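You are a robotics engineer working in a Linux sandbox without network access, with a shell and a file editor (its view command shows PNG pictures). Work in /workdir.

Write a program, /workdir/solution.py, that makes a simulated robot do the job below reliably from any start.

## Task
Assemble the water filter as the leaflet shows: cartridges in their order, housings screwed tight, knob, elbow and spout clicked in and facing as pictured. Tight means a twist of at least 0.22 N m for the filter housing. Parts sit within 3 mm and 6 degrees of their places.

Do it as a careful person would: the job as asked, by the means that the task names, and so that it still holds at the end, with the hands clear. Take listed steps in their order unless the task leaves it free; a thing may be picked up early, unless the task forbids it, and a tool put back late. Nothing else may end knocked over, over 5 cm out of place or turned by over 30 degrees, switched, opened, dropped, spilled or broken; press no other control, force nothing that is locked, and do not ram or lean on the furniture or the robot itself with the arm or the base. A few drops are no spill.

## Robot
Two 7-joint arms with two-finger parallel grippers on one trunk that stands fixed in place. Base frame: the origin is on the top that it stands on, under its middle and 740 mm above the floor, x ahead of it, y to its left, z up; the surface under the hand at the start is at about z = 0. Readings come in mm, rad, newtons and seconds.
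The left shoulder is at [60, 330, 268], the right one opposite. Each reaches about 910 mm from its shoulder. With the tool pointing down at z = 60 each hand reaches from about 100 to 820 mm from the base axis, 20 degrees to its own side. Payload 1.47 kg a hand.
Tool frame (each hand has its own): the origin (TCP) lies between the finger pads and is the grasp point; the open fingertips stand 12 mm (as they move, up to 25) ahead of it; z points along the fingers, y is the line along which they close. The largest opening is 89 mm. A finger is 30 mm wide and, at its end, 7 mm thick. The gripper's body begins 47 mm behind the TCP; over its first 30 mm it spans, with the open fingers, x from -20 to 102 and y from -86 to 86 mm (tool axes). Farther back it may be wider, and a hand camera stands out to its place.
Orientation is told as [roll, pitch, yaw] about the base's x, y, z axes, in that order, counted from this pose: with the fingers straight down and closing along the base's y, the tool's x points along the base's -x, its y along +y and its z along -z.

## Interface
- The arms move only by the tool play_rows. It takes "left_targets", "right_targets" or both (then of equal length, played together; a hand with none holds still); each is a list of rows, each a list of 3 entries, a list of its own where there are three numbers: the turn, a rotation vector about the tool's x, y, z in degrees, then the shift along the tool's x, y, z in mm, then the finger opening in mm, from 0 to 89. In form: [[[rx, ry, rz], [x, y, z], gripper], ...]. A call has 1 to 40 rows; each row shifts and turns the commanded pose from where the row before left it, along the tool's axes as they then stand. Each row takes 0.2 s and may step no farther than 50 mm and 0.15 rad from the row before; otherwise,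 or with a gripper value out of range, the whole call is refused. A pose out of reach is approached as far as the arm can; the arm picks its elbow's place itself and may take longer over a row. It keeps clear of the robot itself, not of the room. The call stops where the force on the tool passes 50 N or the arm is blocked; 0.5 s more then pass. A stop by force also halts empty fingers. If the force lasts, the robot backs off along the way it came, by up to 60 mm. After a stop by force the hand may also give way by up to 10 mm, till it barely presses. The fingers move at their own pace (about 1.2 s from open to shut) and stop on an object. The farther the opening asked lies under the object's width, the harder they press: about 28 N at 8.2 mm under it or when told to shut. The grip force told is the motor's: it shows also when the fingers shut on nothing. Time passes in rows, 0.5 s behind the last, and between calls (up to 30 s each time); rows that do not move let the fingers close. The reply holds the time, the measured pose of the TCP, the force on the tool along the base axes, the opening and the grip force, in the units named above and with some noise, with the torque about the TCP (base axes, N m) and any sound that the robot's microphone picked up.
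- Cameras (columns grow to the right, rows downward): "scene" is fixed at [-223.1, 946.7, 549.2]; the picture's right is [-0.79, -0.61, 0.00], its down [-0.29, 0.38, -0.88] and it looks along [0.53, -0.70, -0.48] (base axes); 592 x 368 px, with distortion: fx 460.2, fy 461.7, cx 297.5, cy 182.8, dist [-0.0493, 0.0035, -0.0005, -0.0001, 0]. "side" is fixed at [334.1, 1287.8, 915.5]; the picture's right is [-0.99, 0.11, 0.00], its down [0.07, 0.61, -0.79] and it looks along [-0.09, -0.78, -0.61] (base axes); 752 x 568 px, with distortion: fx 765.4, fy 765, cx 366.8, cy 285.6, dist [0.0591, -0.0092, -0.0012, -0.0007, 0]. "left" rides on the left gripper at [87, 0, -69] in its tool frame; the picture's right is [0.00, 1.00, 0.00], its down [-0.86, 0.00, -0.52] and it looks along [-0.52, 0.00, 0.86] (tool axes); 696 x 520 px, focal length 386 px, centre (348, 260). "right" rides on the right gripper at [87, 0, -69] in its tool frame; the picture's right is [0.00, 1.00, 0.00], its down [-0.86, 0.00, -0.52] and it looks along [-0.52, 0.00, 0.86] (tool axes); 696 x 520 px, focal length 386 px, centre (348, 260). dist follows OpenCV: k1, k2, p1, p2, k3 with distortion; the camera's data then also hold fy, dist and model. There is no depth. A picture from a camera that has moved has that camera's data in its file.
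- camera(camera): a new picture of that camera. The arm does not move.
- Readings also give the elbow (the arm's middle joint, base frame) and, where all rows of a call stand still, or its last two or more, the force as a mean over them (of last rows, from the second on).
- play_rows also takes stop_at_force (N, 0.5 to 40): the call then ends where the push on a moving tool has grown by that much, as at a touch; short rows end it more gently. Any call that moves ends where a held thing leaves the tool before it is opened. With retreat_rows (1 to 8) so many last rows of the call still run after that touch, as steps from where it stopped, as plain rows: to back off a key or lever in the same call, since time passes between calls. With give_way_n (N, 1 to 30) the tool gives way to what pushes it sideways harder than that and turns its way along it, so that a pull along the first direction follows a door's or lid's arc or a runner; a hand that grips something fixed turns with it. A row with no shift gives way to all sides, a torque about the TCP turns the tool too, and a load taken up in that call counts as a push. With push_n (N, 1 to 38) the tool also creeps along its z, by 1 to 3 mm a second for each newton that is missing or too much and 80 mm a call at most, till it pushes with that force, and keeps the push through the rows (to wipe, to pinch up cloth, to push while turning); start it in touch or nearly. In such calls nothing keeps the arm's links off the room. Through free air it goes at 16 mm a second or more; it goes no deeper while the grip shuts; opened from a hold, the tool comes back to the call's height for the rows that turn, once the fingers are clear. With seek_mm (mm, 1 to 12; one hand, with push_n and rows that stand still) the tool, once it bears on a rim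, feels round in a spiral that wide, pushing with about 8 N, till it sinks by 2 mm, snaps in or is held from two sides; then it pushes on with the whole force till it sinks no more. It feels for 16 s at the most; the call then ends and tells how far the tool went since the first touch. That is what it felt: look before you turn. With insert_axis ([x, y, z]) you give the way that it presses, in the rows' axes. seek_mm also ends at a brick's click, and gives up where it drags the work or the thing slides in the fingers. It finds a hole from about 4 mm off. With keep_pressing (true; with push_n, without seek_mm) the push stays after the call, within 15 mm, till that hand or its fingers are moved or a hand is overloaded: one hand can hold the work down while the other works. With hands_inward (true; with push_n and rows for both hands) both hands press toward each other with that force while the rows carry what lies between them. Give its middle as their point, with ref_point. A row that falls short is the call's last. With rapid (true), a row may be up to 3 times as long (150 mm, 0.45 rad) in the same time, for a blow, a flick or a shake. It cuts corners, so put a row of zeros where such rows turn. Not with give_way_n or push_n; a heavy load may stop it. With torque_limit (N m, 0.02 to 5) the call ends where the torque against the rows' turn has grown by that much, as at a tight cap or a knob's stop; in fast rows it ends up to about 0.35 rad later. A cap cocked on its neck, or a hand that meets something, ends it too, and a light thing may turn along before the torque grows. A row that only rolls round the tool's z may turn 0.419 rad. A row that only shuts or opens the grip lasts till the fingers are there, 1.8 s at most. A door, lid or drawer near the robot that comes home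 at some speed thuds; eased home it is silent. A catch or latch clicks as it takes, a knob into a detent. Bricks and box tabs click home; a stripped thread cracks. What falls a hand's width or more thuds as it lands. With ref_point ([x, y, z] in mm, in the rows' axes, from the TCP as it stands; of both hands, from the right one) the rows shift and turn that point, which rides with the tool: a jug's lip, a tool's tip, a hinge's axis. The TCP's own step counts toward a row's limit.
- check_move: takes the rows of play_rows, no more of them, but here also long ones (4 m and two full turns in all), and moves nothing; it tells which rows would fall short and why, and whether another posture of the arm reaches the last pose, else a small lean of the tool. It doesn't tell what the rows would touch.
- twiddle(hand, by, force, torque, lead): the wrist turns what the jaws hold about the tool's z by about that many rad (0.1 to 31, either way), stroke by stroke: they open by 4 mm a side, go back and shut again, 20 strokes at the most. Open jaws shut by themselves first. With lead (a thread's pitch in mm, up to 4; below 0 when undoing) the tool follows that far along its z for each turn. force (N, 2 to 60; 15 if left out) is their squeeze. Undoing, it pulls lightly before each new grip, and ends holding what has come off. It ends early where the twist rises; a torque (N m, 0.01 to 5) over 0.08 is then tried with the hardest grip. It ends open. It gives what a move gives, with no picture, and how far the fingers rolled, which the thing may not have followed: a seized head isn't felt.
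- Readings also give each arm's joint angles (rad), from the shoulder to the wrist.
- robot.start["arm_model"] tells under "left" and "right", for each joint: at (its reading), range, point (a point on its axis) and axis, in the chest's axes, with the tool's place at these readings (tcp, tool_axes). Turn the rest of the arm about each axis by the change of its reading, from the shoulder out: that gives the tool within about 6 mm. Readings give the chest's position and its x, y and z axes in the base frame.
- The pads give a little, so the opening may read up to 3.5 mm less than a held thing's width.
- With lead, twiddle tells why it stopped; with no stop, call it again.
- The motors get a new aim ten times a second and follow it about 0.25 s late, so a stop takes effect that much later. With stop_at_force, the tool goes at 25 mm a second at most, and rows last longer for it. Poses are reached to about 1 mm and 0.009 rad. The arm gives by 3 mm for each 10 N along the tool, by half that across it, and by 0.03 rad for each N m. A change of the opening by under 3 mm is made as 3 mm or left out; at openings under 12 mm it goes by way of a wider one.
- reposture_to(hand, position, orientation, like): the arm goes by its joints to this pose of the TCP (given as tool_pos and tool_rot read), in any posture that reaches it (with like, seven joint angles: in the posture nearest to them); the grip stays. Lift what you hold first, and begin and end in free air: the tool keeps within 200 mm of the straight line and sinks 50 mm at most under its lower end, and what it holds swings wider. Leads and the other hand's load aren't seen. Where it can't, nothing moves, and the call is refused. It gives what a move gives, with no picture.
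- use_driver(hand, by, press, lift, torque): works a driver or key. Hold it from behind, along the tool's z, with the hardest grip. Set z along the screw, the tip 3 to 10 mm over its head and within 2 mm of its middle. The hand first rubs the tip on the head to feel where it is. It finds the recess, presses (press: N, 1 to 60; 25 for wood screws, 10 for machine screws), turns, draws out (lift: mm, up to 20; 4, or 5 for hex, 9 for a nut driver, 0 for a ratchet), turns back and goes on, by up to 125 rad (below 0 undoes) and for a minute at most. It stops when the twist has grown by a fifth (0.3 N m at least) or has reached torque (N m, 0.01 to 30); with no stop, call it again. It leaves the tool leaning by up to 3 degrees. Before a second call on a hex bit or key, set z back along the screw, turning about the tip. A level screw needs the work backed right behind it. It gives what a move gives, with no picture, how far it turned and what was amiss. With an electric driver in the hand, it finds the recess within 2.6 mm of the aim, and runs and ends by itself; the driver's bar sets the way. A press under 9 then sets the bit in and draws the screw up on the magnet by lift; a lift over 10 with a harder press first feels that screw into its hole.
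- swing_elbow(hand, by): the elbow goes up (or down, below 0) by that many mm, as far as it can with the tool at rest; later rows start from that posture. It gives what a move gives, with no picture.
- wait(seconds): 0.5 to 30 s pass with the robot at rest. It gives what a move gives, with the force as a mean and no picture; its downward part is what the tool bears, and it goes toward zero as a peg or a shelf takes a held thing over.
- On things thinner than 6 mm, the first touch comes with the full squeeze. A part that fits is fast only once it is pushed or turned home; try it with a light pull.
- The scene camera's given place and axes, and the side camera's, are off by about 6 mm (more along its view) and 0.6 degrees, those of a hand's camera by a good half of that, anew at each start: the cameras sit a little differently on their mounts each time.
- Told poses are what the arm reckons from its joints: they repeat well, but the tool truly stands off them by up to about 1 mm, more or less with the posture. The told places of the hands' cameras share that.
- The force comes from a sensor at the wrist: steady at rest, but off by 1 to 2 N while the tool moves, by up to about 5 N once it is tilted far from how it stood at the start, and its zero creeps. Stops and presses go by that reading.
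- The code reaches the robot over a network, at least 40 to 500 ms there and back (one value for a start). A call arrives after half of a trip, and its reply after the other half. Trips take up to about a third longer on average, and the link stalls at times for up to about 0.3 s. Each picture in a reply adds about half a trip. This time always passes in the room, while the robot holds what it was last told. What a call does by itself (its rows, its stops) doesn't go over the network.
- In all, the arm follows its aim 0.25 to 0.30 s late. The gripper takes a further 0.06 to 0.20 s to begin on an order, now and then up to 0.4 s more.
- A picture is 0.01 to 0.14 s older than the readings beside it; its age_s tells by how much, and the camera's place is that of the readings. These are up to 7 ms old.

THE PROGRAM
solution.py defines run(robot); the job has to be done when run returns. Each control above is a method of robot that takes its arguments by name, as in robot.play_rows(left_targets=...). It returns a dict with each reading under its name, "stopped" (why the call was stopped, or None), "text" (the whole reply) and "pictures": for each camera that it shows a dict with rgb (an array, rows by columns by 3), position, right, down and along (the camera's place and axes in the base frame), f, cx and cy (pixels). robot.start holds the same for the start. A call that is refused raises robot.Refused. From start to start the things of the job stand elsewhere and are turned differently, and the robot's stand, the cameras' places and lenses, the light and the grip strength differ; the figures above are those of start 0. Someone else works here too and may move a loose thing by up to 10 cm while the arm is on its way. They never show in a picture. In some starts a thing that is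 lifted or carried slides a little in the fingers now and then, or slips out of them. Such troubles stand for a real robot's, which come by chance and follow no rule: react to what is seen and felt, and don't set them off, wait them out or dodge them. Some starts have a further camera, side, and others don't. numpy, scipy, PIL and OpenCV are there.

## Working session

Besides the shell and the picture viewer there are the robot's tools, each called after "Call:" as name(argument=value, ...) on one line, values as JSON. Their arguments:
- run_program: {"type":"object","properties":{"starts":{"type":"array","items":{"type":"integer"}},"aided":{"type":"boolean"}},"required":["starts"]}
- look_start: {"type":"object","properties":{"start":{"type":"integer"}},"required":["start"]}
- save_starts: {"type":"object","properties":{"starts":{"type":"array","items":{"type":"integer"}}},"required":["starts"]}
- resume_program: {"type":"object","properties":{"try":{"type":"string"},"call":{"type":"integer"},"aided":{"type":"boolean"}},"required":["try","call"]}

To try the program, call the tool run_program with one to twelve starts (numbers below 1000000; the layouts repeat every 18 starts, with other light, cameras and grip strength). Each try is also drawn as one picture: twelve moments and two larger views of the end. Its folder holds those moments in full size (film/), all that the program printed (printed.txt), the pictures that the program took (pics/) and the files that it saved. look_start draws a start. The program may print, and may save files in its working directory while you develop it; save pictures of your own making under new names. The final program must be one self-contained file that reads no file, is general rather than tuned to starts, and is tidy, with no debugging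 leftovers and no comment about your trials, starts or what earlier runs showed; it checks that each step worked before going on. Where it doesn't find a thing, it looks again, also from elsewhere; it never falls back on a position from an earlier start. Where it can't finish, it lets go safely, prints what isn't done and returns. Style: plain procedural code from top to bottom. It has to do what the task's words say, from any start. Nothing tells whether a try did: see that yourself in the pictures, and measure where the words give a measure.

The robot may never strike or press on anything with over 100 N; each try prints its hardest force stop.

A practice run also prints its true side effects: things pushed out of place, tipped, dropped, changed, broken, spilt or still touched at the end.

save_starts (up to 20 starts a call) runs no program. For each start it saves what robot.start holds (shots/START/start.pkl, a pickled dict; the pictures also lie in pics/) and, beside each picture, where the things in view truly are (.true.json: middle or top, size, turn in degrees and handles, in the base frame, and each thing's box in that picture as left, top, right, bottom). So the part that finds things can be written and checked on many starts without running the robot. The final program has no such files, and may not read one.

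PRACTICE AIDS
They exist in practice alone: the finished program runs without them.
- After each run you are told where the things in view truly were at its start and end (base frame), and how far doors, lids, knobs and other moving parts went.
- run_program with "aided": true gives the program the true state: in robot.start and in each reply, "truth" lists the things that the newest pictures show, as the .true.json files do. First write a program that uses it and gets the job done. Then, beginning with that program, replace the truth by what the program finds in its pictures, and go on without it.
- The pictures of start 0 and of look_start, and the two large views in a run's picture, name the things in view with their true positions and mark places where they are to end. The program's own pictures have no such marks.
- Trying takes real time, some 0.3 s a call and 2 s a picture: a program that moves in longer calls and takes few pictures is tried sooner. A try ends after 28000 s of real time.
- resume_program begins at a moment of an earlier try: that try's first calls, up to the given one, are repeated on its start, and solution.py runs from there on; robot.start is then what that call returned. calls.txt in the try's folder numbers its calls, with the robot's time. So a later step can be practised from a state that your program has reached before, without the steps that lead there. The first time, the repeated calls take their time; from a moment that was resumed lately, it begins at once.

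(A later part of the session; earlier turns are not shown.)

```bash
cd /workdir; cat src/f_parts.py src/g_find.py
```

```text
# ---------------------------------------------------------------- the parts

NECKS = [(20, 100), (20, 18), (20, -64)]
DRIP_RING, INLET, OUTLET, SHAFT = (-28, -138), (-30, 152), (36, -138), (-40, -23)
PLATE = 32
SPOUT_BEND = [[0, 0, 36]] + [[32 - 32 * np.cos(a), 0, 118 + 32 * np.sin(a)] for a in np.linspace(0, np.pi, 9)] + [[64, 0, 110]]
# Each part in its own axes: z is up when it is in its place, and x is the way that it faces.
SHAPES = {
    "ring": [post(0.5, 4.3, 26.1, "red", 21.8)],
    "white cartridge": [post(0.5, 85.4, 15.8, "white", 5.4)],
    "black cartridge": [post(0.5, 85.4, 15.8, "black", 5.4)],
    "orange cartridge": [post(0.5, 85.4, 15.8, "orange", 5.4)],
    "cap": [post(0, 10, 19.6, "blue"), post(-0.1, 0, 17, "blue")],
    "housing": [post(0, 12.5, 26.3, "clear"), post(1, 72, 24.85, "clear"), post(71.2, 96, 25.5, "white"), post(72, 100, 23.9, "white")],
    "knob": [post(0.4, 17.8, 12.9, "glossy"), post(19.2, 20.1, 11, "metal"), post(19.6, 20.3, 7.1, "blue")],
    "cup": [post(1.2, 19.4, 22.3, "metal", 20), post(0.3, 1.2, 22.3, "metal")],
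    "elbow": [post(0.2, 24.4, 8.4, "green"), post(24.4, 26.4, 6.45, "green"), post(-13.2, 0.2, 3.8, "green"),
              rod([0, 0, 16], [21.8, 0, 16], 7.4, "green"), rod([21.8, 0, 16], [26, 0, 16], 5.45, "white")],
    "spout": [post(0, 12, 5, "metal"), post(12, 36, 10, "metal")] + [rod(a, b, 5, "chrome") for a, b in zip(SPOUT_BEND, SPOUT_BEND[1:])],
    "base": [block([-61, -172.5, 0], [61, 172.5, 29.5], "white"), block([-58, -169.5, 0], [58, 169.5, PLATE]),
             post(PLATE, 37.2, 26, "white", 23.1, DRIP_RING),
             post(PLATE, 48, 9.4, "white", 5.5, INLET), post(46, 46.6, 4, "black", at=INLET),
             post(PLATE, 48, 10.4, "white", 6.7, OUTLET), post(31, 38, 10, "white", at=SHAFT), post(38, 48.4, 3.5, "white", at=SHAFT)]
    + [solid for at in NECKS for solid in (post(PLATE, 48, 20.8, "white", 17.8, at), post(PLATE, 56.2, 5, "white", at=at))],
}
KIT = {"ring": 3, "housing": 3, "orange cartridge": 1, "black cartridge": 1, "white cartridge": 1, "elbow": 1,
       "cap": 3, "knob": 1, "cup": 1, "spout": 1}
FACING = ("elbow", "spout", "base")
CLICKING = ("knob", "elbow", "spout")
UPRIGHT, INVERTED, ROLLED = np.eye(3), spin(X, 180), spin(Y, 90)


def rests(kind):
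    """The ways in which a part can stand or lie, each of them turned by up to half a turn about the vertical."""
    if kind in FACING:
        return [spin(Z, yaw) @ spin(X, roll) for yaw in (0, 180) for roll in ((0,) if kind == "base" else (0, 90, -90))]
    if kind == "ring" or "cartridge" in kind:
        return [UPRIGHT] + [ROLLED] * (kind != "ring")
    return [UPRIGHT, INVERTED, ROLLED, ROLLED.T]


def bounds(solids):
    """The lowest and the highest corner of the box round these solids."""
    extents = [abs(T[:3, :3]) @ half if bore is None else half[0] * np.hypot(T[:3, 0], T[:3, 1]) + half[2] * abs(T[:3, 2])
               for T, half, bore, _ in solids]
    centres = np.array([solid[0][:3, 3] for solid in solids])
    return (centres - extents).min(0), (centres + extents).max(0)


def middle(kind):
    return sum(bounds(SHAPES[kind])) / 2


def centre_of(part):
    return apply(part["pose"], middle(part["kind"]))


def solids_of(part):
    return [] if part["pose"] is None else placed(SHAPES[part["kind"]], part["pose"])


def fitted_parts():
    return [part for part in world["parts"] if part["seat"] is not None and part["kind"] != "base"]


def loose_parts():
    return [part for part in world["parts"] if part["seat"] is None and part["pose"] is not None]


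def other_solids(part, within=250):
    """The solids of the other parts near this one."""
    return [solid for other in world["parts"] if other is not part for solid in solids_of(other)
            if part["pose"] is None or other["kind"] == "base" or np.linalg.norm((other["pose"] - part["pose"])[:2, 3]) < within]


def lattice(low, high, step):
    axes = [(a + b) / 2 + step * (np.arange(n) - (n - 1) / 2) for a, b, n in zip(low, high, np.ceil((high - low) / step).astype(int))]
    return np.stack(np.meshgrid(*axes, indexing="ij"), -1)


def load_balls(kind, in_hand):
    """Balls in the tool frame that cover a part in the hand."""
    balls = []
    for T, half, _, _ in placed(SHAPES[kind], in_hand):
        count = int(np.ceil(half[2] / half[0] * 1.5))
        for along in (np.arange(count) + 0.5) / count * 2 - 1:
            balls.append([*apply(T, along * half[2] * Z), np.hypot(half[0], half[2] / count)])
    return np.array(balls)


def inner_points(solid):
    """Some points spread through a solid."""
    T, half, bore, _ = solid
    shares = np.random.default_rng(0).uniform(-0.8, 0.8, (int(np.clip(np.sort(half)[1:].prod() / 6, 6, 40)), 3))
    if bore is not None:
        radius = (half[0] + bore) / 2 + shares[:, 0] * (half[0] - bore) * 0.4
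        shares[:, :2] = radius[:, None] / half[0] * np.c_[np.cos(4 * shares[:, 1]), np.sin(4 * shares[:, 1])]
    return apply(T, shares * half)


# ---------------------------------------------------------------- finding things by their paint

# Each paint under white light: the ends of a line in (log red/green, log blue/green), how far from that line
# it may lie, and the range of its log brightness (0 is white plastic in full light).
PAINTS = {
    "table": ((0.21, -0.12), (0.38, -0.41), 0.075, -1.65, -0.3),
    "red": ((0.7, -0.12), (1.5, -0.16), 0.14, -3, 1),
    "orange": ((0.52, -0.48), (0.72, -0.9), 0.08, -3, 1),
    "green": ((-0.3, -0.26), (-1.1, -0.72), 0.14, -3, 1),
    "blue": ((-0.2, 0.33), (-0.8, 0.65), 0.15, -3, 1),
    "clear": ((-0.17, 0.13), (0.06, -0.04), 0.06, -1.8, 1),
    "white": ((0, 0), (0.05, -0.09), 0.06, -1.15, 2),
    "black": ((0, 0.03), (0.08, -0.08), 0.1, -5, -1.1),
    "glossy": ((0, 0.03), (0.3, -0.3), 0.13, -5, -1.35),
    "metal": ((0, 0), (0.1, -0.13), 0.07, -1.6, 2),
    "chrome": ((0, 0), (0.14, -0.18), 0.07, -1.6, 2)}
TABLE_TINT = np.array([0.33, -0.31, -1.0], np.float32)


def tints(view):
    red, green, blue = cv2.split(np.log(cv2.GaussianBlur(view["rgb"].astype(np.float32), (0, 0), 0.8) + 4))
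    return np.dstack([red - green, blue - green, (red + green + blue) / 3])


def balance(views):
    """Takes each camera's colour cast from the wood of the table."""
    for hand in {view["hand"] for view in views}:
        seen = np.vstack([tints(view)[::4, ::4].reshape(-1, 3) for view in views if view["hand"] == hand])
        bot["cast"][hand] = np.median(seen[(seen[:, 0] > 0.1) & (seen[:, 0] - seen[:, 1] > 0.25)], 0) - TABLE_TINT
    for view in views:
        for known in [*PAINTS, "wood"]:
            view.pop(known, None)


def paint_map(view, paint):
    """How well each pixel fits this paint, from 0 to 255."""
    if paint not in view:
        a, b, tolerance, darkest, brightest = PAINTS[paint]
        tint = tints(view) - bot["cast"][view["hand"]]
        off, line = tint[..., :2] - np.float32(a), np.float32(b) - np.float32(a)
        off -= np.clip(off @ line / (line @ line), 0, 1)[..., None] * line
        chroma = np.clip(1.5 - np.hypot(off[..., 0], off[..., 1]) / tolerance, 0, 1)
        light = np.clip(0.5 + 4 * np.minimum(tint[..., 2] - darkest, brightest - tint[..., 2]), 0, 1)
        view[paint] = (255 * chroma * light).astype(np.uint8)
    return view[paint]


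def paint_share(views, solids, T, others=()):
    """How well the pictures show the paints of the solids in this pose, from 0 to 1."""
    solids, shares = placed(solids, T), []
    for paint in {solid[3] for solid in solids} - {None}:
        points = np.vstack([inner_points(solid) for solid in solids if solid[3] == paint])
        covers = [solid for solid in solids if solid[3] not in (paint, None)] + list(others)
        for view in views:
            local = apply(inverse(camera_pose(view)), points)
            shown = (sample(clear_of_robot(view), pixels(view, local), 0) > 0) & (local[:, 2] > 20)
            shown &= ~hidden(camera_pose(view)[:3, 3], points, covers)
            shares += list(sample(paint_map(view, paint), pixels(view, local[shown]), 0) / 255)
    return sum(shares) / max(len(shares), 6)


def level_image(view, image, height, corner, shape, cell):
    """The picture laid onto a grid of cells at this height."""
    eye = camera_pose(view)
    if height > eye[2, 3] - 30:
        return np.zeros(shape, image.dtype)
    to_camera = eye[:3, :3].T @ np.c_[cell * Y, cell * X, [corner[0] + cell / 2, corner[1] + cell / 2, height] - eye[:3, 3]]
    lens = np.array([[view["f"], 0, view["centre"][0]], [0, view["f"], view["centre"][1]], [0, 0, 1]])
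    return cv2.warpPerspective(image, lens @ to_camera, tuple(shape[::-1]), flags=cv2.INTER_LINEAR | cv2.WARP_INVERSE_MAP)


def template(kind, rest):
    """Points on top of a resting part, and others just round it that must not show its paint: (pose, points, paints, weights)."""
    low, high = bounds(placed(SHAPES[kind], pose(rest)))
    T = pose(rest, -np.r_[(low + high)[:2] / 2, low[2]])
    solids = [solid for solid in placed(SHAPES[kind], T) if solid[3]]
    step = 5.0 if kind == "base" else 1.5
    grid = lattice(bounds(solids)[0] - [7 * step, 7 * step, 0], bounds(solids)[1] + [7 * step, 7 * step, 0], step)
    owner = np.zeros(grid.shape[:3], int)
    for number, solid in enumerate(solids, 1):
        owner[distance_to(grid.reshape(-1, 3), [solid]).reshape(owner.shape) < 0.2] = number
    top = owner.shape[2] - 1 - (owner[..., ::-1] > 0).argmax(2)
    away, (i, j) = ndimage.distance_transform_edt(~owner.any(2), return_indices=True)
    heights = grid[i, j, top[i, j], 2]
    points = np.dstack([grid[..., 0, :2], ndimage.grey_closing(heights, 31) if kind == "cup" else heights]).reshape(-1, 3)
    paints = np.array([solid[3] for solid in solids])[owner[i, j, top[i, j]] - 1].ravel()
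    inside, beside = away.ravel() == 0, (away.ravel() > 2) & (away.ravel() < 6)
    chosen = []
    for paint in sorted(set(paints)):
        own = inside & (paints == paint)
        off = ndimage.distance_transform_edt(~own.reshape(away.shape)).ravel()
        for zone, sign in ((own, 1), (beside & (off < off[beside].min() + 4), -1)):
            pool = np.random.default_rng(0).permutation(np.flatnonzero(zone))[:36]
            chosen += [(points[k], paint, sign * np.sqrt(own.sum()) / len(pool)) for k in pool]
    points, paints, weights = map(np.array, zip(*chosen))
    return T, points, paints, weights / np.maximum(weights, 0).sum()


def overlaps(kind, T, solids):
    points = np.vstack([inner_points(solid) for solid in placed(SHAPES[kind], T)])
    return (distance_to(points, solids) < -1).mean() > 0.08


def proposals(views, kind, ways, low, high, floors, known, count):
    """For each way of resting, the poses in a rectangle and apart from the known solids where the template fits best."""
    cell, border = (5.0, 44) if kind == "base" else (2.5, 40)
    size = np.ceil((np.array(high) - low) / cell).astype(int)
    grid = (np.array(low) - border * cell, tuple(size + 2 * border), cell)
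    counts, shares, found, least = {}, {}, [], 1.3 if len(views) > 4 else 1

    def share(paint, height):
        if height not in counts:
            counts[height] = sum(level_image(view, clear_of_robot(view), height, *grid).astype(np.float32) for view in views)
        if (paint, height) not in shares:
            total = sum(level_image(view, paint_map(view, paint) * clear_of_robot(view), height, *grid).astype(np.float32) for view in views)
            shares[paint, height] = (total / 255 / np.maximum(counts[height], least)) ** (1.5 if paint == "chrome" else 3)
        return shares[paint, height]

    for rest in ways:
        if (kind, rest.tobytes()) not in world["templates"]:
            world["templates"][kind, rest.tobytes()] = template(kind, rest)
        T, points, paints, weights = world["templates"][kind, rest.tobytes()]
        yaws = range(0, 180, {"base": 4, "spout": 7}.get(kind, 12)) if kind in FACING or abs(rest[2, 2]) < 0.5 else [0]
        peaks = []
        for floor in floors:
            best, best_yaw = np.full(size, -1.0, np.float32), np.zeros(size)
            for yaw in yaws:
                score = np.zeros(size, np.float32)
                steps = np.round(points @ spin(Z, yaw).T / cell).astype(int) + border
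                for (i, j, _), z, paint, weight in zip(steps, points[:, 2], paints, weights):
                    score += np.float32(weight) * share(paint, 4 * round((z + floor) / 4))[i:i + size[0], j:j + size[1]]
                best_yaw[score > best] = yaw
                np.maximum(best, score, out=best)
            peaks += [(best[i, j], best_yaw[i, j], [*(low + (np.array([i, j]) + 0.5) * cell), floor])
                      for i, j in np.argwhere((best == ndimage.maximum_filter(best, 9)) & (best > 0.12))]
        poses = (pose(spin(Z, yaw), place) @ T for _, yaw, place in sorted(peaks, reverse=True)[:60])
        found += islice((T for T in poses if not overlaps(kind, T, known)), count)
    return found


def thin_lines(views, corner, shape, cell):
    """How well the pictures agree on something thin and bright in each cell of a box over the table."""
    thin = [cv2.morphologyEx(paint_map(view, "chrome"), cv2.MORPH_TOPHAT, np.ones((29, 29))) for view in views]
    total, seen = np.zeros((2, *shape), np.float32)
    for level, (view, image) in product(range(1, shape[2]), zip(views, thin)):
        grid = (corner[2] + (level + 0.5) * cell, corner[:2], shape[:2], cell)
        total[..., level] += level_image(view, image * clear_of_robot(view), *grid)
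        seen[..., level] += level_image(view, clear_of_robot(view), *grid)
    return (total / 255 / np.maximum(seen, 2.5)) ** 2


def leaning_spouts(views, low, high, known):
    """Poses, the best first, in which the spout's tube runs along a thin, bright line that was not there at first."""
    cell, chance, corner = 3.0, np.random.default_rng(0), np.r_[np.array(low) - 60, -3]
    box = (corner, (*np.ceil((np.array(high) + 60 - corner[:2]) / cell).astype(int), 64), cell)
    lines = np.maximum(0, thin_lines(views, *box) - 1.5 * ndimage.maximum_filter(thin_lines(world["first views"], *box), 3))
    tube = np.vstack([np.arange(3, 118, 9)[:, None] * Z, SPOUT_BEND[1:]]) - 75 * Z

    def merits(volume, turns, places):
        cells = ((places[..., None, :] + tube @ np.swapaxes(turns, -1, -2) - corner) / cell).astype(int)
        return volume[tuple(np.moveaxis(np.clip(cells, 0, np.array(volume.shape) - 1), -1, 0))].mean(-1)

    peaks = np.argwhere((lines == ndimage.maximum_filter(lines, 3)) & (lines > 0.05))
    places = corner + (peaks[np.argsort(-lines[tuple(peaks.T)])[:3000]] + 0.5) * cell
    places = places[distance_to(places, known) > 4][:400] if len(places) else places
    turns, thick = Rotation.random(6000, chance).as_matrix(), ndimage.maximum_filter(lines, 4)
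    turns = turns[[merits(thick, turns, place).argmax() for place in places]]
    for spread in np.geomspace(8, 1, 30):
        steps = chance.normal(0, spread, (40, 6)) * (np.arange(40) > 0)[:, None]
        turns, places = Rotation.from_rotvec(steps[:, 3:] / 60).as_matrix()[:, None] @ turns, places + steps[:, None, :3] / 2
        best = merits(lines, turns, places).argmax(0), np.arange(places.shape[1])
        turns, places = turns[best], places[best]
    found = []
    for k in np.argsort(-merits(lines, turns, places)):
        T = pose(turns[k], places[k]) @ pose(None, -75 * Z)
        if all(abs(apply(T - other, SPOUT_BEND)).max() > 8 for other in found):
            found.append(T)
    return found


def views_of(views, point, count=6):
    """The views that show this point, the nearest first."""
    local = [apply(inverse(camera_pose(view)), [point]) for view in views]
    shown = [(np.linalg.norm(p), k) for k, p in enumerate(local)
             if p[0, 2] > 20 and sample(clear_of_robot(views[k]), pixels(views[k], p), 0)[0]]
    return [views[k] for _, k in sorted(shown)[:count]]


def confirm(views, kind, T, spread, others=(), about=None, widths=(5, 3, 1.5, 0.8, 0.5)):
    """Fits a part to the pictures from this pose on. Gives the pose, how sure it is (0 to 1) and how much was seen."""
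    T, borne = fit_pose(views, SHAPES[kind], T, spread, widths, others, about)
    painted = paint_share(views, SHAPES[kind], T, others) / (0.4 if kind in ("spout", "cup") else 0.75)
    return T, borne.sum() / max(len(borne), 30) * min(1, painted), len(borne) / len(views)


def confirm_facing(views, kind, T, spread, others, **options):
    """The same for a part that, if it stands in a socket, may also have turned about its axis."""
    fit = confirm(views, kind, T, spread, others, **options)
    if kind in FACING and T[2, 2] > 0.9 and fit[1] < 0.6:
        turned = max((confirm(views, kind, T @ pose(spin(Z, yaw)), spread, others, **options) for yaw in range(8, 360, 8)),
                     key=lambda option: (option[1] - 0.25) * np.sqrt(min(option[2], fit[2] + 10)))
        return turned if turned[1] > fit[1] + 0.15 else fit
    return fit


def apart(kind, T, other):
    return np.linalg.norm(apply(T - other, middle(kind))[:2]) > (45 if kind == "spout" else 22)


def sightings(views, kind, ways, low, high, floors, known, count):
    """The places in a rectangle where the pictures show such a part apart from the known solids, as (sureness, pose).

    A knob looks much the same however it lies, so it is tried on its side at every yaw. A spout may lean in any way.
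    """
    spread = [3, 3, 0.5, 1, 1, 5] if len(floors) == 1 else [3, 3, 3, 8, 8, 8]
    fitted, found = [], []

    def try_poses(poses):
        near = views_of(views, apply(poses[0], middle(kind)))
        close = [solid for solid in known if np.linalg.norm((solid[0] - poses[0])[:2, 3]) < 150 + solid[1].max()]
        for start in poses if near else ():
            fit, sure, seen = confirm(near, kind, start, spread, close)
            fitted.append((fit, sure * (0.8 if len(near) == 1 and len(views) > 4 else 1), seen))
            if sure < (0.25 if kind == "spout" else 0.1):
                break
        fitted.sort(key=lambda fit: (0.25 - fit[1]) * fit[2])

    for T in proposals(views, kind, ways, low, high, floors, known + world["fixed"], count + (12 if len(floors) == 1 else 5)):
        try_poses(turned_round(T, T[:3, 3], (0, -4, 4) if kind == "spout" else [0]))
    for T, _, _ in fitted[:3] if kind == "knob" and len(floors) > 1 else ():
        try_poses([shifted(start, max(0, lowest(kind, T) - 2) * Z) for start in resting_at(kind, ROLLED, apply(T, middle(kind))[:2])])
    for T in leaning_spouts(views, low, high, known + world["fixed"])[:10] if kind == "spout" and len(floors) > 1 else ():
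        try_poses([T])
    for T, sure, _ in fitted:
        if sure > 0.3 and all(apart(kind, T, other) for _, other in found):
            found.append((sure, T))
    return sorted(found, key=lambda sighting: -sighting[0])


def find(views, kind, low, high, known, count, like=None):
    """Up to so many sightings of a part: resting like this pose or, failing that, in any way and also on other things."""
    found = []
    if like is not None:
        ways = [rest for rest in rests(kind) if any(abs(rest[2, 2] - T[2, 2]) < 0.6 for T in like)]
        found = sightings(views, kind, ways, low, high, [bounds(placed(SHAPES[kind], like[0]))[0][2]], known, count)[:count]
    if len(found) < count or found[-1][0] < 0.52:
        for sure, T in sightings(views, kind, rests(kind), low, high, [0, 11, PLATE], known, count):
            rivals = [k for k, (_, other) in enumerate(found) if not apart(kind, T, other)]
            if all(sure > found[k][0] + 0.1 for k in rivals):
                found = [sighting for k, sighting in enumerate(found) if k not in rivals] + [(sure - 0.1 * bool(like), T)]
    return sorted((sighting for sighting in found if sighting[0] > 0.3), key=lambda sighting: -sighting[0])[:count]


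def as_laid_out(kind):
    """The poses, bar place and yaw, in which such parts are laid out for the job."""
    if kind == "elbow":
        return [pose(spin(X, 90), 8.5 * Z)]
    return [pose(None, {"ring": 11, "spout": 10}.get(kind, 0) * Z)] + [pose(ROLLED)] * (kind == "housing")


def calibrate(hand, views, base):
    """Finds how a hand's camera sits on its mount, from pictures of the base. Gives the base's pose and how sure it is."""
    views = views_of([view for view in views if view["hand"] == hand], apply(base, [0, 0, PLATE]), 9)

    def poses_for(values):
        T = base @ small_move([*values[6:8], 0, 0, 0, values[8]])
        return [inverse(shifted(view["told"], off) @ small_move(values[:6])) @ T for view, off in zip(views, values[9:].reshape(-1, 3))]

    spread = np.r_[5, 5, 5, 0.5, 0.5, 0.5, 10, 10, 3, np.full(3 * len(views), 0.3)]
    values, borne = fit_edges(views, SHAPES["base"], poses_for, spread, (14, 10, 6, 4, 3, 2, 1.5, 1))
    bot["mount"][hand] = small_move(values[:6])
    return base @ small_move([*values[6:8], 0, 0, 0, values[8]]), borne.mean()


def free_of_things(views, height):
    """The map's cells at this height through which a picture shows the table's wood."""
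    for view in views:
        if "wood" not in view:
            view["wood"] = (cv2.GaussianBlur(paint_map(view, "table"), (0, 0), 2.5) > 170) * clear_of_robot(view)
    return sum(level_image(view, view["wood"], height, MAP_CORNER, MAP_SHAPE[:2], FIELD_CELL) for view in views) > 0


def map_table(views):
    """Keeps the arms within the table as far as it has been seen, for it may end at a wall. Gives its near edge."""
    low, high = np.percentile(map_cells()[ndimage.binary_opening(free_of_things(views, 0), np.ones((3, 3)))], [0.2, 99.8], axis=0)
    world["walls"] = np.array([np.minimum(world["walls"][0], low), np.maximum(world["walls"][1], high)])
    return low[0]


def heights_in(views):
    """How high things may stand on the table, going by where the pictures show its wood."""
    free = np.dstack([free_of_things(views, level * FIELD_CELL + 1) for level in range(MAP_SHAPE[2])])
    return np.where(free.any(2), free.argmax(2), MAP_SHAPE[2]) * FIELD_CELL


def map_clutter(views):
    """Maps the other things than the parts."""
    heights = ndimage.grey_closing(np.minimum(heights_in(views), unknown_heights()), (3, 3))
    heights[map_cells()[..., 0] < map_table(views) + 20] = 0
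    world["heights"] = heights
    strike_from_clutter(world["fixed"] + [solid for part in world["parts"] for solid in solids_of(part)])


def strike_from_clutter(solids):
    cells, heights = map_cells().reshape(-1, 2), world["heights"].copy()
    filled = [(T, half, bore and 0, paint) for T, half, bore, paint in solids]
    beside = np.min([distance_to(np.c_[cells, np.full(len(cells), z)], filled) for z in (10, 25, 90)], 0) < 14
    heights[beside.reshape(heights.shape)] = 0
    set_heights(ndimage.grey_opening(heights, (2, 2)))
```

```bash
cd /workdir; cat src/h_survey.py src/i_plan.py
```

```text
# ---------------------------------------------------------------- surveying the table

EYE_HEIGHT = 430


def look_down(x, y, hands=HANDS):
    """A picture straight down on a spot, or as near to it as a hand can get. Gives a list of one view or none."""
    spots = [np.array([x, y]) + share * np.array([370 - x, 0.3 * (world["middle"] - y)]) for share in (0, 0.25, 0.5)]
    view = look_from([np.r_[spot, EYE_HEIGHT] for spot in spots], [x, y, 0], hands)
    return [view] if view else []


def views_round(place, eyes, yaws):
    """Pictures of a place from these sides, each from the first of these offsets that a hand can reach."""
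    return list(filter(None, (look_from([place + spin(Z, yaw) @ eye for eye in eyes], place) for yaw in yaws)))


def close_views(place):
    return views_round(place, ([170, 0, 260], [110, 0, 310]), (45, 135, 225, 315))


def find_base(views, low=(100, -600), high=(620, 700), count=1):
    """The base's pose in a rectangle, fitted to so many of the nearest views; None if it does not show."""
    fits = []
    for T, yaw in product(proposals(views, "base", rests("base"), np.array(low), high, [0], world["fixed"], 2), (0, 180)):
        T = T @ pose(spin(Z, yaw))
        on_it = [solid for part in fitted_parts() for solid in placed(SHAPES[part["kind"]], T @ part["seat"])]
        near = views_of(views, T[:3, 3], count)
        if near:
            fits.append(confirm(near, "base", T, [8, 8, 6, 1, 1, 3], on_it, widths=(12, 8, 5, 3, 2, 1.5)))
    T, sure, _ = max(fits, key=lambda fit: fit[1], default=(None, 0, 0))
    return pose(spin(Z, heading(T[:3, 0])), [*T[:2, 3], 0]) if sure > 0.5 else None


def survey_spots(base):
    """The spots to look down on, for each hand those on its side, from the middle outward."""
    spots = [(base[0, 3] + x, base[1, 3] + y) for y in (135, -135, 400, -400) for x in (-150, 90, 330)]
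    return {hand: sorted((spot for spot in spots if (spot[1] > 0) == (hand == "left")),
                         key=lambda spot: (round(abs(spot[1]) / 20), abs(spot[0] - 370))) for hand in HANDS}


def look_for_base():
    """Looks over the table till the base shows. Gives its pose and the views."""
    views = []
    for spots in (((370, -130), (370, 130), (370, 390)), ((370, -390), (520, -130), (520, 260), (220, 130), (370, 600))):
        for x, y in spots:
            views += look_down(x, y, [HANDS[int(y < 0)]])
        balance(views)
        map_table(views)
        base = find_base(views)
        if base is not None:
            return base, views
    raise Trouble("the filter base is nowhere to be seen")


def look_at_base(hand, base, turn):
    """Pictures of the base with the camera rolled four ways."""
    views = []
    for roll, height in ((turn, 340), (turn + 90, 380), (turn + 180, 340), (turn + 270, 380)):
        eyes = [base[:3, 3] + [x, SIDE[hand] * y, height] for x, y in ((0, 0), (0, 80), (60, 80), (0, 160), (0, 240), (-60, 300))]
        views += filter(None, [look_from(eyes, base[:3, 3] + 40 * Z, [hand], [roll, roll + 20, roll - 20])])
    return views


def survey():
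    """Finds the base, learns how the cameras sit, finds the parts and maps what else stands about."""
    base, views = look_for_base()
    world["middle"] = base[1, 3]
    for hand, spots in survey_spots(base).items():
        for x, y in spots:
            if all(np.hypot(*(view["told"][:2, 3] - [x, y])) > 70 for view in views):
                views += look_down(x, y, [hand])
                map_table(views)
        views += look_at_base(hand, base, 0)
    balance(views)
    for hand in HANDS:
        fitted, sure = calibrate(hand, views, base)
        if sure < 0.5:
            more = look_at_base(hand, base, 45)
            again = find_base(more)
            fitted, sure = calibrate(hand, more, base if again is None else again)
        note("calibrated", hand, sure, fitted[:3, 3], heading(fitted[:3, 0]))
        if sure < 0.35:
            raise Trouble(f"the {hand} hand's pictures do not agree on the base")
        base = fitted
    for view in views:
        view.pop("unmasked", None)
    world["base"] = {"kind": "base", "pose": base, "seat": np.eye(4)}
    world["parts"] = [world["base"]]
    for kind, count in KIT.items():
        known = [solid for part in world["parts"] for solid in solids_of(part)]
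        found = find(views, kind, base[:2, 3] - [330, 520], base[:2, 3] + [330, 520], known, count, as_laid_out(kind))
        for sure, T in found + [(0, None)] * (count - len(found)):
            world["parts"].append({"kind": kind, "pose": T if sure > 0.4 else None, "seat": None, "last": None, "moves": 0,
                                   "missed": [], "mistaken": [], "doubtful": sure < 0.5, "remedies": 0})
            note("found", kind, sure, None if T is None else apply(T, middle(kind)))
    world["rack"] = [centre_of(part) for part in world["parts"] if part["kind"] == "ring" and part["pose"] is not None]
    world["first views"], world["laid out"] = views, [solid for part in loose_parts() for solid in solids_of(part)]
    map_clutter(views)


def lose(part, last):
    """Marks a part as lost round this place or, if something else was only mistaken for it, where it was lost before."""
    if part["last"] is None or not part["mistaken"]:
        part["last"] = np.array(last[:2])
    part.update(pose=None, seat=None, remedies=0)
    world["in doubt"] = True


def stood_there(kind, T, views):
    """Whether the first pictures already show such a thing in this pose, in a place where no part was."""
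    centre = apply(T, middle(kind))
    before, now = (paint_share(views_of(some, centre), SHAPES[kind], T) for some in (world["first views"], views))
    return before > 0.6 * now and distance_to(centre[None], world["laid out"])[0] > 15


def spot_part(part, views, low, high, least):
    """Looks for a lost part in these pictures. Things that were there before it got lost, or were mistaken for it, count less."""
    kind, was_seen = part["kind"], part["last"] is not None
    found = [(sure - 0.25 * (was_seen and stood_there(kind, T, views)) - 0.15 * sum(not apart(kind, T, other) for other in part["mistaken"]), T)
             for sure, T in (find(views, kind, low, high, other_solids(part), 4) if views else [])]
    note("spotted", kind, *[x for sure, T in found for x in (sure, apply(T, middle(kind)))])
    sure, T = max(found, key=lambda sighting: sighting[0], default=(0, None))
    if sure > least:
        part.update(pose=T, doubtful=True)
        if not was_seen:
            strike_from_clutter(solids_of(part))
    return sure > least


def search(part):
    """Looks for a lost part round where it was last, and then over the whole table."""
    views = []
    if part["last"] is not None:
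        for off in ((70, 0), (-50, 80), (-50, -80)):
            views += look_down(*(part["last"] + off))
        if part["kind"] == "spout" or part["mistaken"]:
            views += close_views(np.r_[part["last"], 40])
        if spot_part(part, views, part["last"] - 220, part["last"] + 220, 0.42):
            return True
    base = world["base"]["pose"]
    for hand, spots in survey_spots(base).items():
        for x, y in spots:
            views += look_down(x + world["chance"].uniform(-40, 40), y + world["chance"].uniform(-40, 40), [hand])
    return spot_part(part, views, np.array([-120, base[1, 3] - 750]), np.array([world["walls"][1, 0], base[1, 3] + 750]), 0.3)


def look_round(place):
    """Looks at a place from low down on all sides, to learn how much room there is over the things near it."""
    views = views_round(place, ([280, 0, 230], [240, 0, 300]), range(0, 360, 45))
    set_heights(np.minimum(world["heights"], ndimage.grey_closing(heights_in(views), (3, 3))))


def refit_base(views):
    """Finds the base anew as these pictures show it; the parts on it go along."""
    base = world["base"]
    others = other_solids(base) + held_solids()
    T, sure, _ = confirm(views, "base", base["pose"], [1.5, 1.5, 0.25, 0.03, 0.03, 0.3], others, widths=(3, 2, 1.2, 0.8, 0.5))
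    if sure < 0.35:
        T, sure, _ = confirm(views, "base", base["pose"], [10, 10, 0.25, 0.03, 0.03, 4], others, widths=(12, 8, 5, 3, 1.5, 0.8))
    if sure < 0.35:
        world["in doubt"] = True
        raise Trouble("the base is not where it was")
    move_base(T)


def move_base(T):
    base = pose(spin(Z, heading(T[:3, 0])), [*T[:2, 3], np.clip(T[2, 3], -1.5, 1.5)])
    for part in world["parts"]:
        if part["seat"] is not None:
            part["pose"] = base @ part["seat"]


def held_solids():
    return [solid for hand, part in bot["held"].items() if part for solid in placed(SHAPES[part["kind"]], tool_pose(hand) @ part["in_hand"])]


# ---------------------------------------------------------------- planning grips and moves

# Where a part may be taken: the grip's middle, the line along which the fingers close, the width there,
# how far the fingertips should reach past that middle, and what it costs to choose this grip.
CARTRIDGE_GRIPS = [((0, 0, 68), Y, 31.6, 13, 0)]
GRIPS = {
    "ring": [((0, 21, 2.4), Y, 10.3, 2.4, 0)],
    "white cartridge": CARTRIDGE_GRIPS, "black cartridge": CARTRIDGE_GRIPS, "orange cartridge": CARTRIDGE_GRIPS,
    "cap": [((0, 0, 6.5), Y, 39.2, 5, 0), ((0, 0, 3.5), Y, 39.2, 5, 3)],
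    "housing": [((0, 0, 84), Y, 51.2, 14, 0), ((0, 0, 55), Y, 50, 12, 2), ((0, 0, 25), Y, 50, 12, 4)],
    "knob": [((0, 0, 12), Y, 25.8, 8, 0), ((0, 0, 4), Y, 25.8, 8, 4)],
    "cup": [((0, 0, 15), Y, 44, 7, 0), ((0, 0, 6), Y, 44, 7, 3)],
    "elbow": [grip for side in (1, -1) for grip in (((8.7, 0, 16), side * X, 34.6, 9, 0), ((4, 0, 16), side * Y, 17, 10, 1),
                                                    ((0, 0, 6.45), side * Z, 40.1, 7, 3))],
    "spout": [((8, 0, 138), side * Y, 10.2, 16, 0) for side in (1, -1)]
    + [((0, 0, z), spin(Z, roll) @ X, 10.2, 4, 2 + abs(z - 75) / 15 + (roll % 180 > 0))
       for roll in range(0, 360, 18) for z in (55, 75, 92)]}
# The level on a part that the fingers have to stay above when it is put in its place.
LIP = {"cup": 6, "elbow": 1.5, "white cartridge": 20, "black cartridge": 20, "orange cartridge": 20}
PAD_OFFSETS = np.array(list(product(np.arange(-12, 12.1, 1.5), np.arange(2, 17, 0.5))))


def lowest(kind, T):
    return bounds(placed(SHAPES[kind], T))[0][2]


def alike(kind, T):
    """The poses in which a round part looks the same as in this one, the first with its y level."""
    if kind in FACING:
        return [T]
    level = np.cross(Z, T[:3, 2]) if abs(T[2, 2]) < 0.9999 else Y
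    T = pose(np.c_[np.cross(unit(level), T[:3, 2]), unit(level), T[:3, 2]], T[:3, 3])
    ends = [T] + [T @ pose(INVERTED, 2 * middle(kind))] * (kind == "ring" or "cartridge" in kind)
    return [end @ pose(spin(Z, roll)) for end in ends for roll in range(0, 360, 15)]


def turned_round(T, about, yaws=range(0, 360, 15)):
    return [pose(spin(Z, yaw), about) @ pose(None, -np.asarray(about)) @ T for yaw in yaws]


def grip_in(grip, turn, aside, floors):
    """The tool's pose in the part's axes for this grip and turn, about so far aside, with the fingers above each floor.

    A floor is (its upward direction in the part's axes, its level). Also gives what the grip lacks; None if there is none.
    """
    centre, _, width, depth, cost = grip
    tips = centre + np.c_[-PAD_OFFSETS[:, 0], 0 * PAD_OFFSETS[:, 0], PAD_OFFSETS[:, 1]] @ turn.T
    lack = cost + abs(aside) / 2.5 + ((PAD_OFFSETS[:, 0] - aside) / 12) ** 2 + 3 * (1 - PAD_OFFSETS[:, 1] / depth) ** 2
    for up, level in floors:
        lack[tips @ up - 15 * abs(turn[:, 0] @ up) - (width / 2 + 12) * abs(turn[:, 1] @ up) < level + 1.3] = np.inf
    best = lack.argmin()
    return (pose(turn, tips[best] - fingertip(width) * turn[:, 2]), lack[best]) if np.isfinite(lack[best]) else None


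def way_at(kind, T, in_hand, rise):
    """The tool's poses for a part resting in this pose: drawn back, gripping, and with the part lifted clear.

    The hand stands upright over a ring, also if that leans. Near the foot of an arm, it rises outward.
    """
    tool = T @ inverse(in_hand)
    if kind == "ring":
        tool = pose(tool_turn(heading(-tool[:3, 0])), apply(tool, 23 * Z) + 23 * Z)
    from_foot = min(((tool[:3, 3] - shoulder) * [1, 1, 0] for shoulder in bot["shoulder"].values()), key=np.linalg.norm)
    outward = np.clip(140 - np.linalg.norm(from_foot), 0, 25) * unit(from_foot)
    return [shifted(tool, 120 * unit(0.6 * Z - tool[:3, 2])), tool, shifted(tool, rise * Z + outward)]


def rise_from(part, T):
    """How far the part has to go up from this pose to be above all that stands near."""
    near = [bounds([solid])[1][2] for solid in other_solids(part, np.inf) if np.linalg.norm((solid[0] - T)[:2, 3]) < 110]
    return max(45, max([CRUISE_HEIGHT + 10] + [top + 30 for top in near]) - lowest(part["kind"], T))


def best_way(hand, part, poses, in_hand, width, taking, rise):
    """Of these poses of the part, the one where the hand can best take or leave it: (cost, joints, way, pose) or None."""
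    kind = part["kind"]
    balls = hand_balls((wide_for if taking else loose_for)(kind, width))
    back, tool, _ = way_at(kind, poses[0], in_hand, rise)
    for share in (0, 0.2, 0.4):
        if (distance_to(apply(tool + share * (back - tool), balls[:, :3]), placed(SHAPES[kind], poses[0])) < balls[:, 3] - 1).any():
            return None
    ways = [way_at(kind, T, in_hand, rise)[::1 if taking else -1] for T in poses]
    found = reach(hand, ways, np.vstack([balls, hand_balls(width)[len(BODY_BALLS):]]), part)
    return found and (found[0], found[1], ways[found[2]], poses[found[2]])


def wide_for(kind, width):
    """How wide the fingers are opened to come down round a part."""
    return 22 if kind == "ring" else width + 11


def loose_for(kind, width):
    """How wide they are opened to let it go."""
    return 14 if kind == "ring" else width + 10


def is_level(kind, T, closing):
    """Whether fingers that close along this line of a part in this pose stand alike. A leaning ring is taken at its high side."""
    if kind == "ring":
        return abs(T[2, 2]) > 0.995 or T[2, 1] > 1.3 * abs(T[2, 0])
    return abs(T[2, :3] @ closing) < 0.2


def plan_move(part, targets, lean=100, lip=0):
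    """The best way to take a part and leave it in one of these poses, which all stand alike; None if there is none.

    The hand may lean by so many degrees there, and its fingers stay above the lip, a level on the part.
    """
    kind, sources = part["kind"], alike(part["kind"], part["pose"])
    floor, options = lowest(kind, part["pose"]), []
    for grip, angle in product(GRIPS[kind], range(-180, 180, 15)):
        ahead = spin(grip[1], angle) @ (X if grip[1][2] else -Z)
        turn = np.c_[np.cross(grip[1], ahead), grip[1], ahead]
        level = [T for T in sources if is_level(kind, T, grip[1]) and T[2, :3] @ ahead < 0.1]
        level = [T for T in level if abs(T[2, :3] @ ahead - min(T[2, :3] @ ahead for T in level)) < 0.15]
        leans = [np.degrees(np.arccos(np.clip(-T[2, :3] @ ahead, -1, 1))) for T in level[:1] + targets[:1]]
        if not level or leans[1] > lean + 2 or abs(targets[0][2, :3] @ grip[1]) > 0.2 or kind == "ring" and (angle or leans[0] > 35):
            continue
        floors = [(level[0][2, :3], floor - level[0][2, 3]), (targets[0][2, :3], lip or lowest(kind, targets[0]) - targets[0][2, 3])]
        grips = [grip_in(grip, turn, 0, [])] if kind == "ring" else [grip_in(grip, turn, aside, floors) for aside in (0, 8, -8)]
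        for tool, lack in filter(None, grips):
            cost = lack + sum((angle / 45) ** 2 for angle in leans) / 2 + leans[1] / 15 * (lean < 60)
            for missed in part["missed"]:
                cost += 2 * (np.linalg.norm(apply(tool - missed, 20 * Z)) < 12) + (abs(tool - missed)[:3, :3].max() < 0.3)
            options.append((cost + world["chance"].uniform(0, world["unrest"]), grip[2], inverse(tool), level))
    best, rises = None, [rise_from(part, T) for T in (part["pose"], targets[0])]
    for number, (cost, width, in_hand, level) in enumerate(sorted(options, key=lambda option: option[0])):
        for hand in HANDS:
            total = cost + 0.5 * (not is_parked(other_hand(hand)))
            if best and (total + 1.5 > best["cost"] or number > best["number"] + 3):
                continue
            key = hand, np.round([part["pose"], in_hand], 2).tobytes()
            if key not in world["takes"]:
                world["takes"][key] = best_way(hand, part, level, in_hand, width, True, rises[0])
            take = world["takes"][key]
            leave = take and best_way(hand, part, targets, in_hand, width, False, rises[1])
            if leave and (best is None or total + take[0] + leave[0] < best["cost"]):
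                best = {"cost": total + take[0] + leave[0], "number": best["number"] if best else number, "hand": hand,
                        "width": width, "in_hand": in_hand, "take": take, "leave": leave, "end": "table"}
    return best


def free_spots(part, away_from=()):
    """Places on the table with room all round, the roomiest and nearest first."""
    base = world["base"]["pose"][:2, 3]
    spots = lattice(np.r_[90, base[1] - 520], np.r_[base[0] + 300, base[1] + 520], 20).reshape(-1, 2)
    for place, distance in [(place, 170) for place in away_from] + [(place, 95) for place in world["rack"]]:
        spots = spots[np.linalg.norm(spots - place[:2], axis=1) > distance]
    solids = world["fixed"] + [solid for other in world["parts"] if other is not part for solid in solids_of(other)]
    room = np.min([np.minimum(distance_to(points, solids, 110.0), clutter_distance(points))
                   for points in (np.c_[spots, np.full(len(spots), z)] for z in (10, 90))], 0)
    here = centre_of(part)[:2] if part["pose"] is not None else base
    cost = np.linalg.norm(spots - here, axis=1) / 12 + np.linalg.norm(spots - base, axis=1) / 20 - room
    cost += world["chance"].uniform(0, 15, len(spots))
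    chosen = []
    for k in np.argsort(cost):
        if room[k] > (60 if part["kind"] in ("housing", "spout") else 42) and all(np.linalg.norm(spots[k] - spot) > 90 for spot in chosen):
            chosen.append(spots[k])
    return chosen[:8]


def resting_at(kind, turn, spot):
    """The poses of a part that rests on this spot of the table like this, at any yaw."""
    T = pose(turn, np.r_[spot, 0] - turn @ middle(kind) * [1, 1, 0])
    T = shifted(T, -lowest(kind, T) * Z)
    return turned_round(T, np.r_[spot, 0])


def lies_under(part):
    """The loose parts that lie on this one or lean over it."""
    return [other for other in world["parts"] if other is not part and other["pose"] is not None and other["seat"] is None
            and any(overlaps(part["kind"], shifted(part["pose"], up * Z), solids_of(other)) for up in (6, 12, 25, 50))
            and centre_of(other)[2] > centre_of(part)[2]]
```

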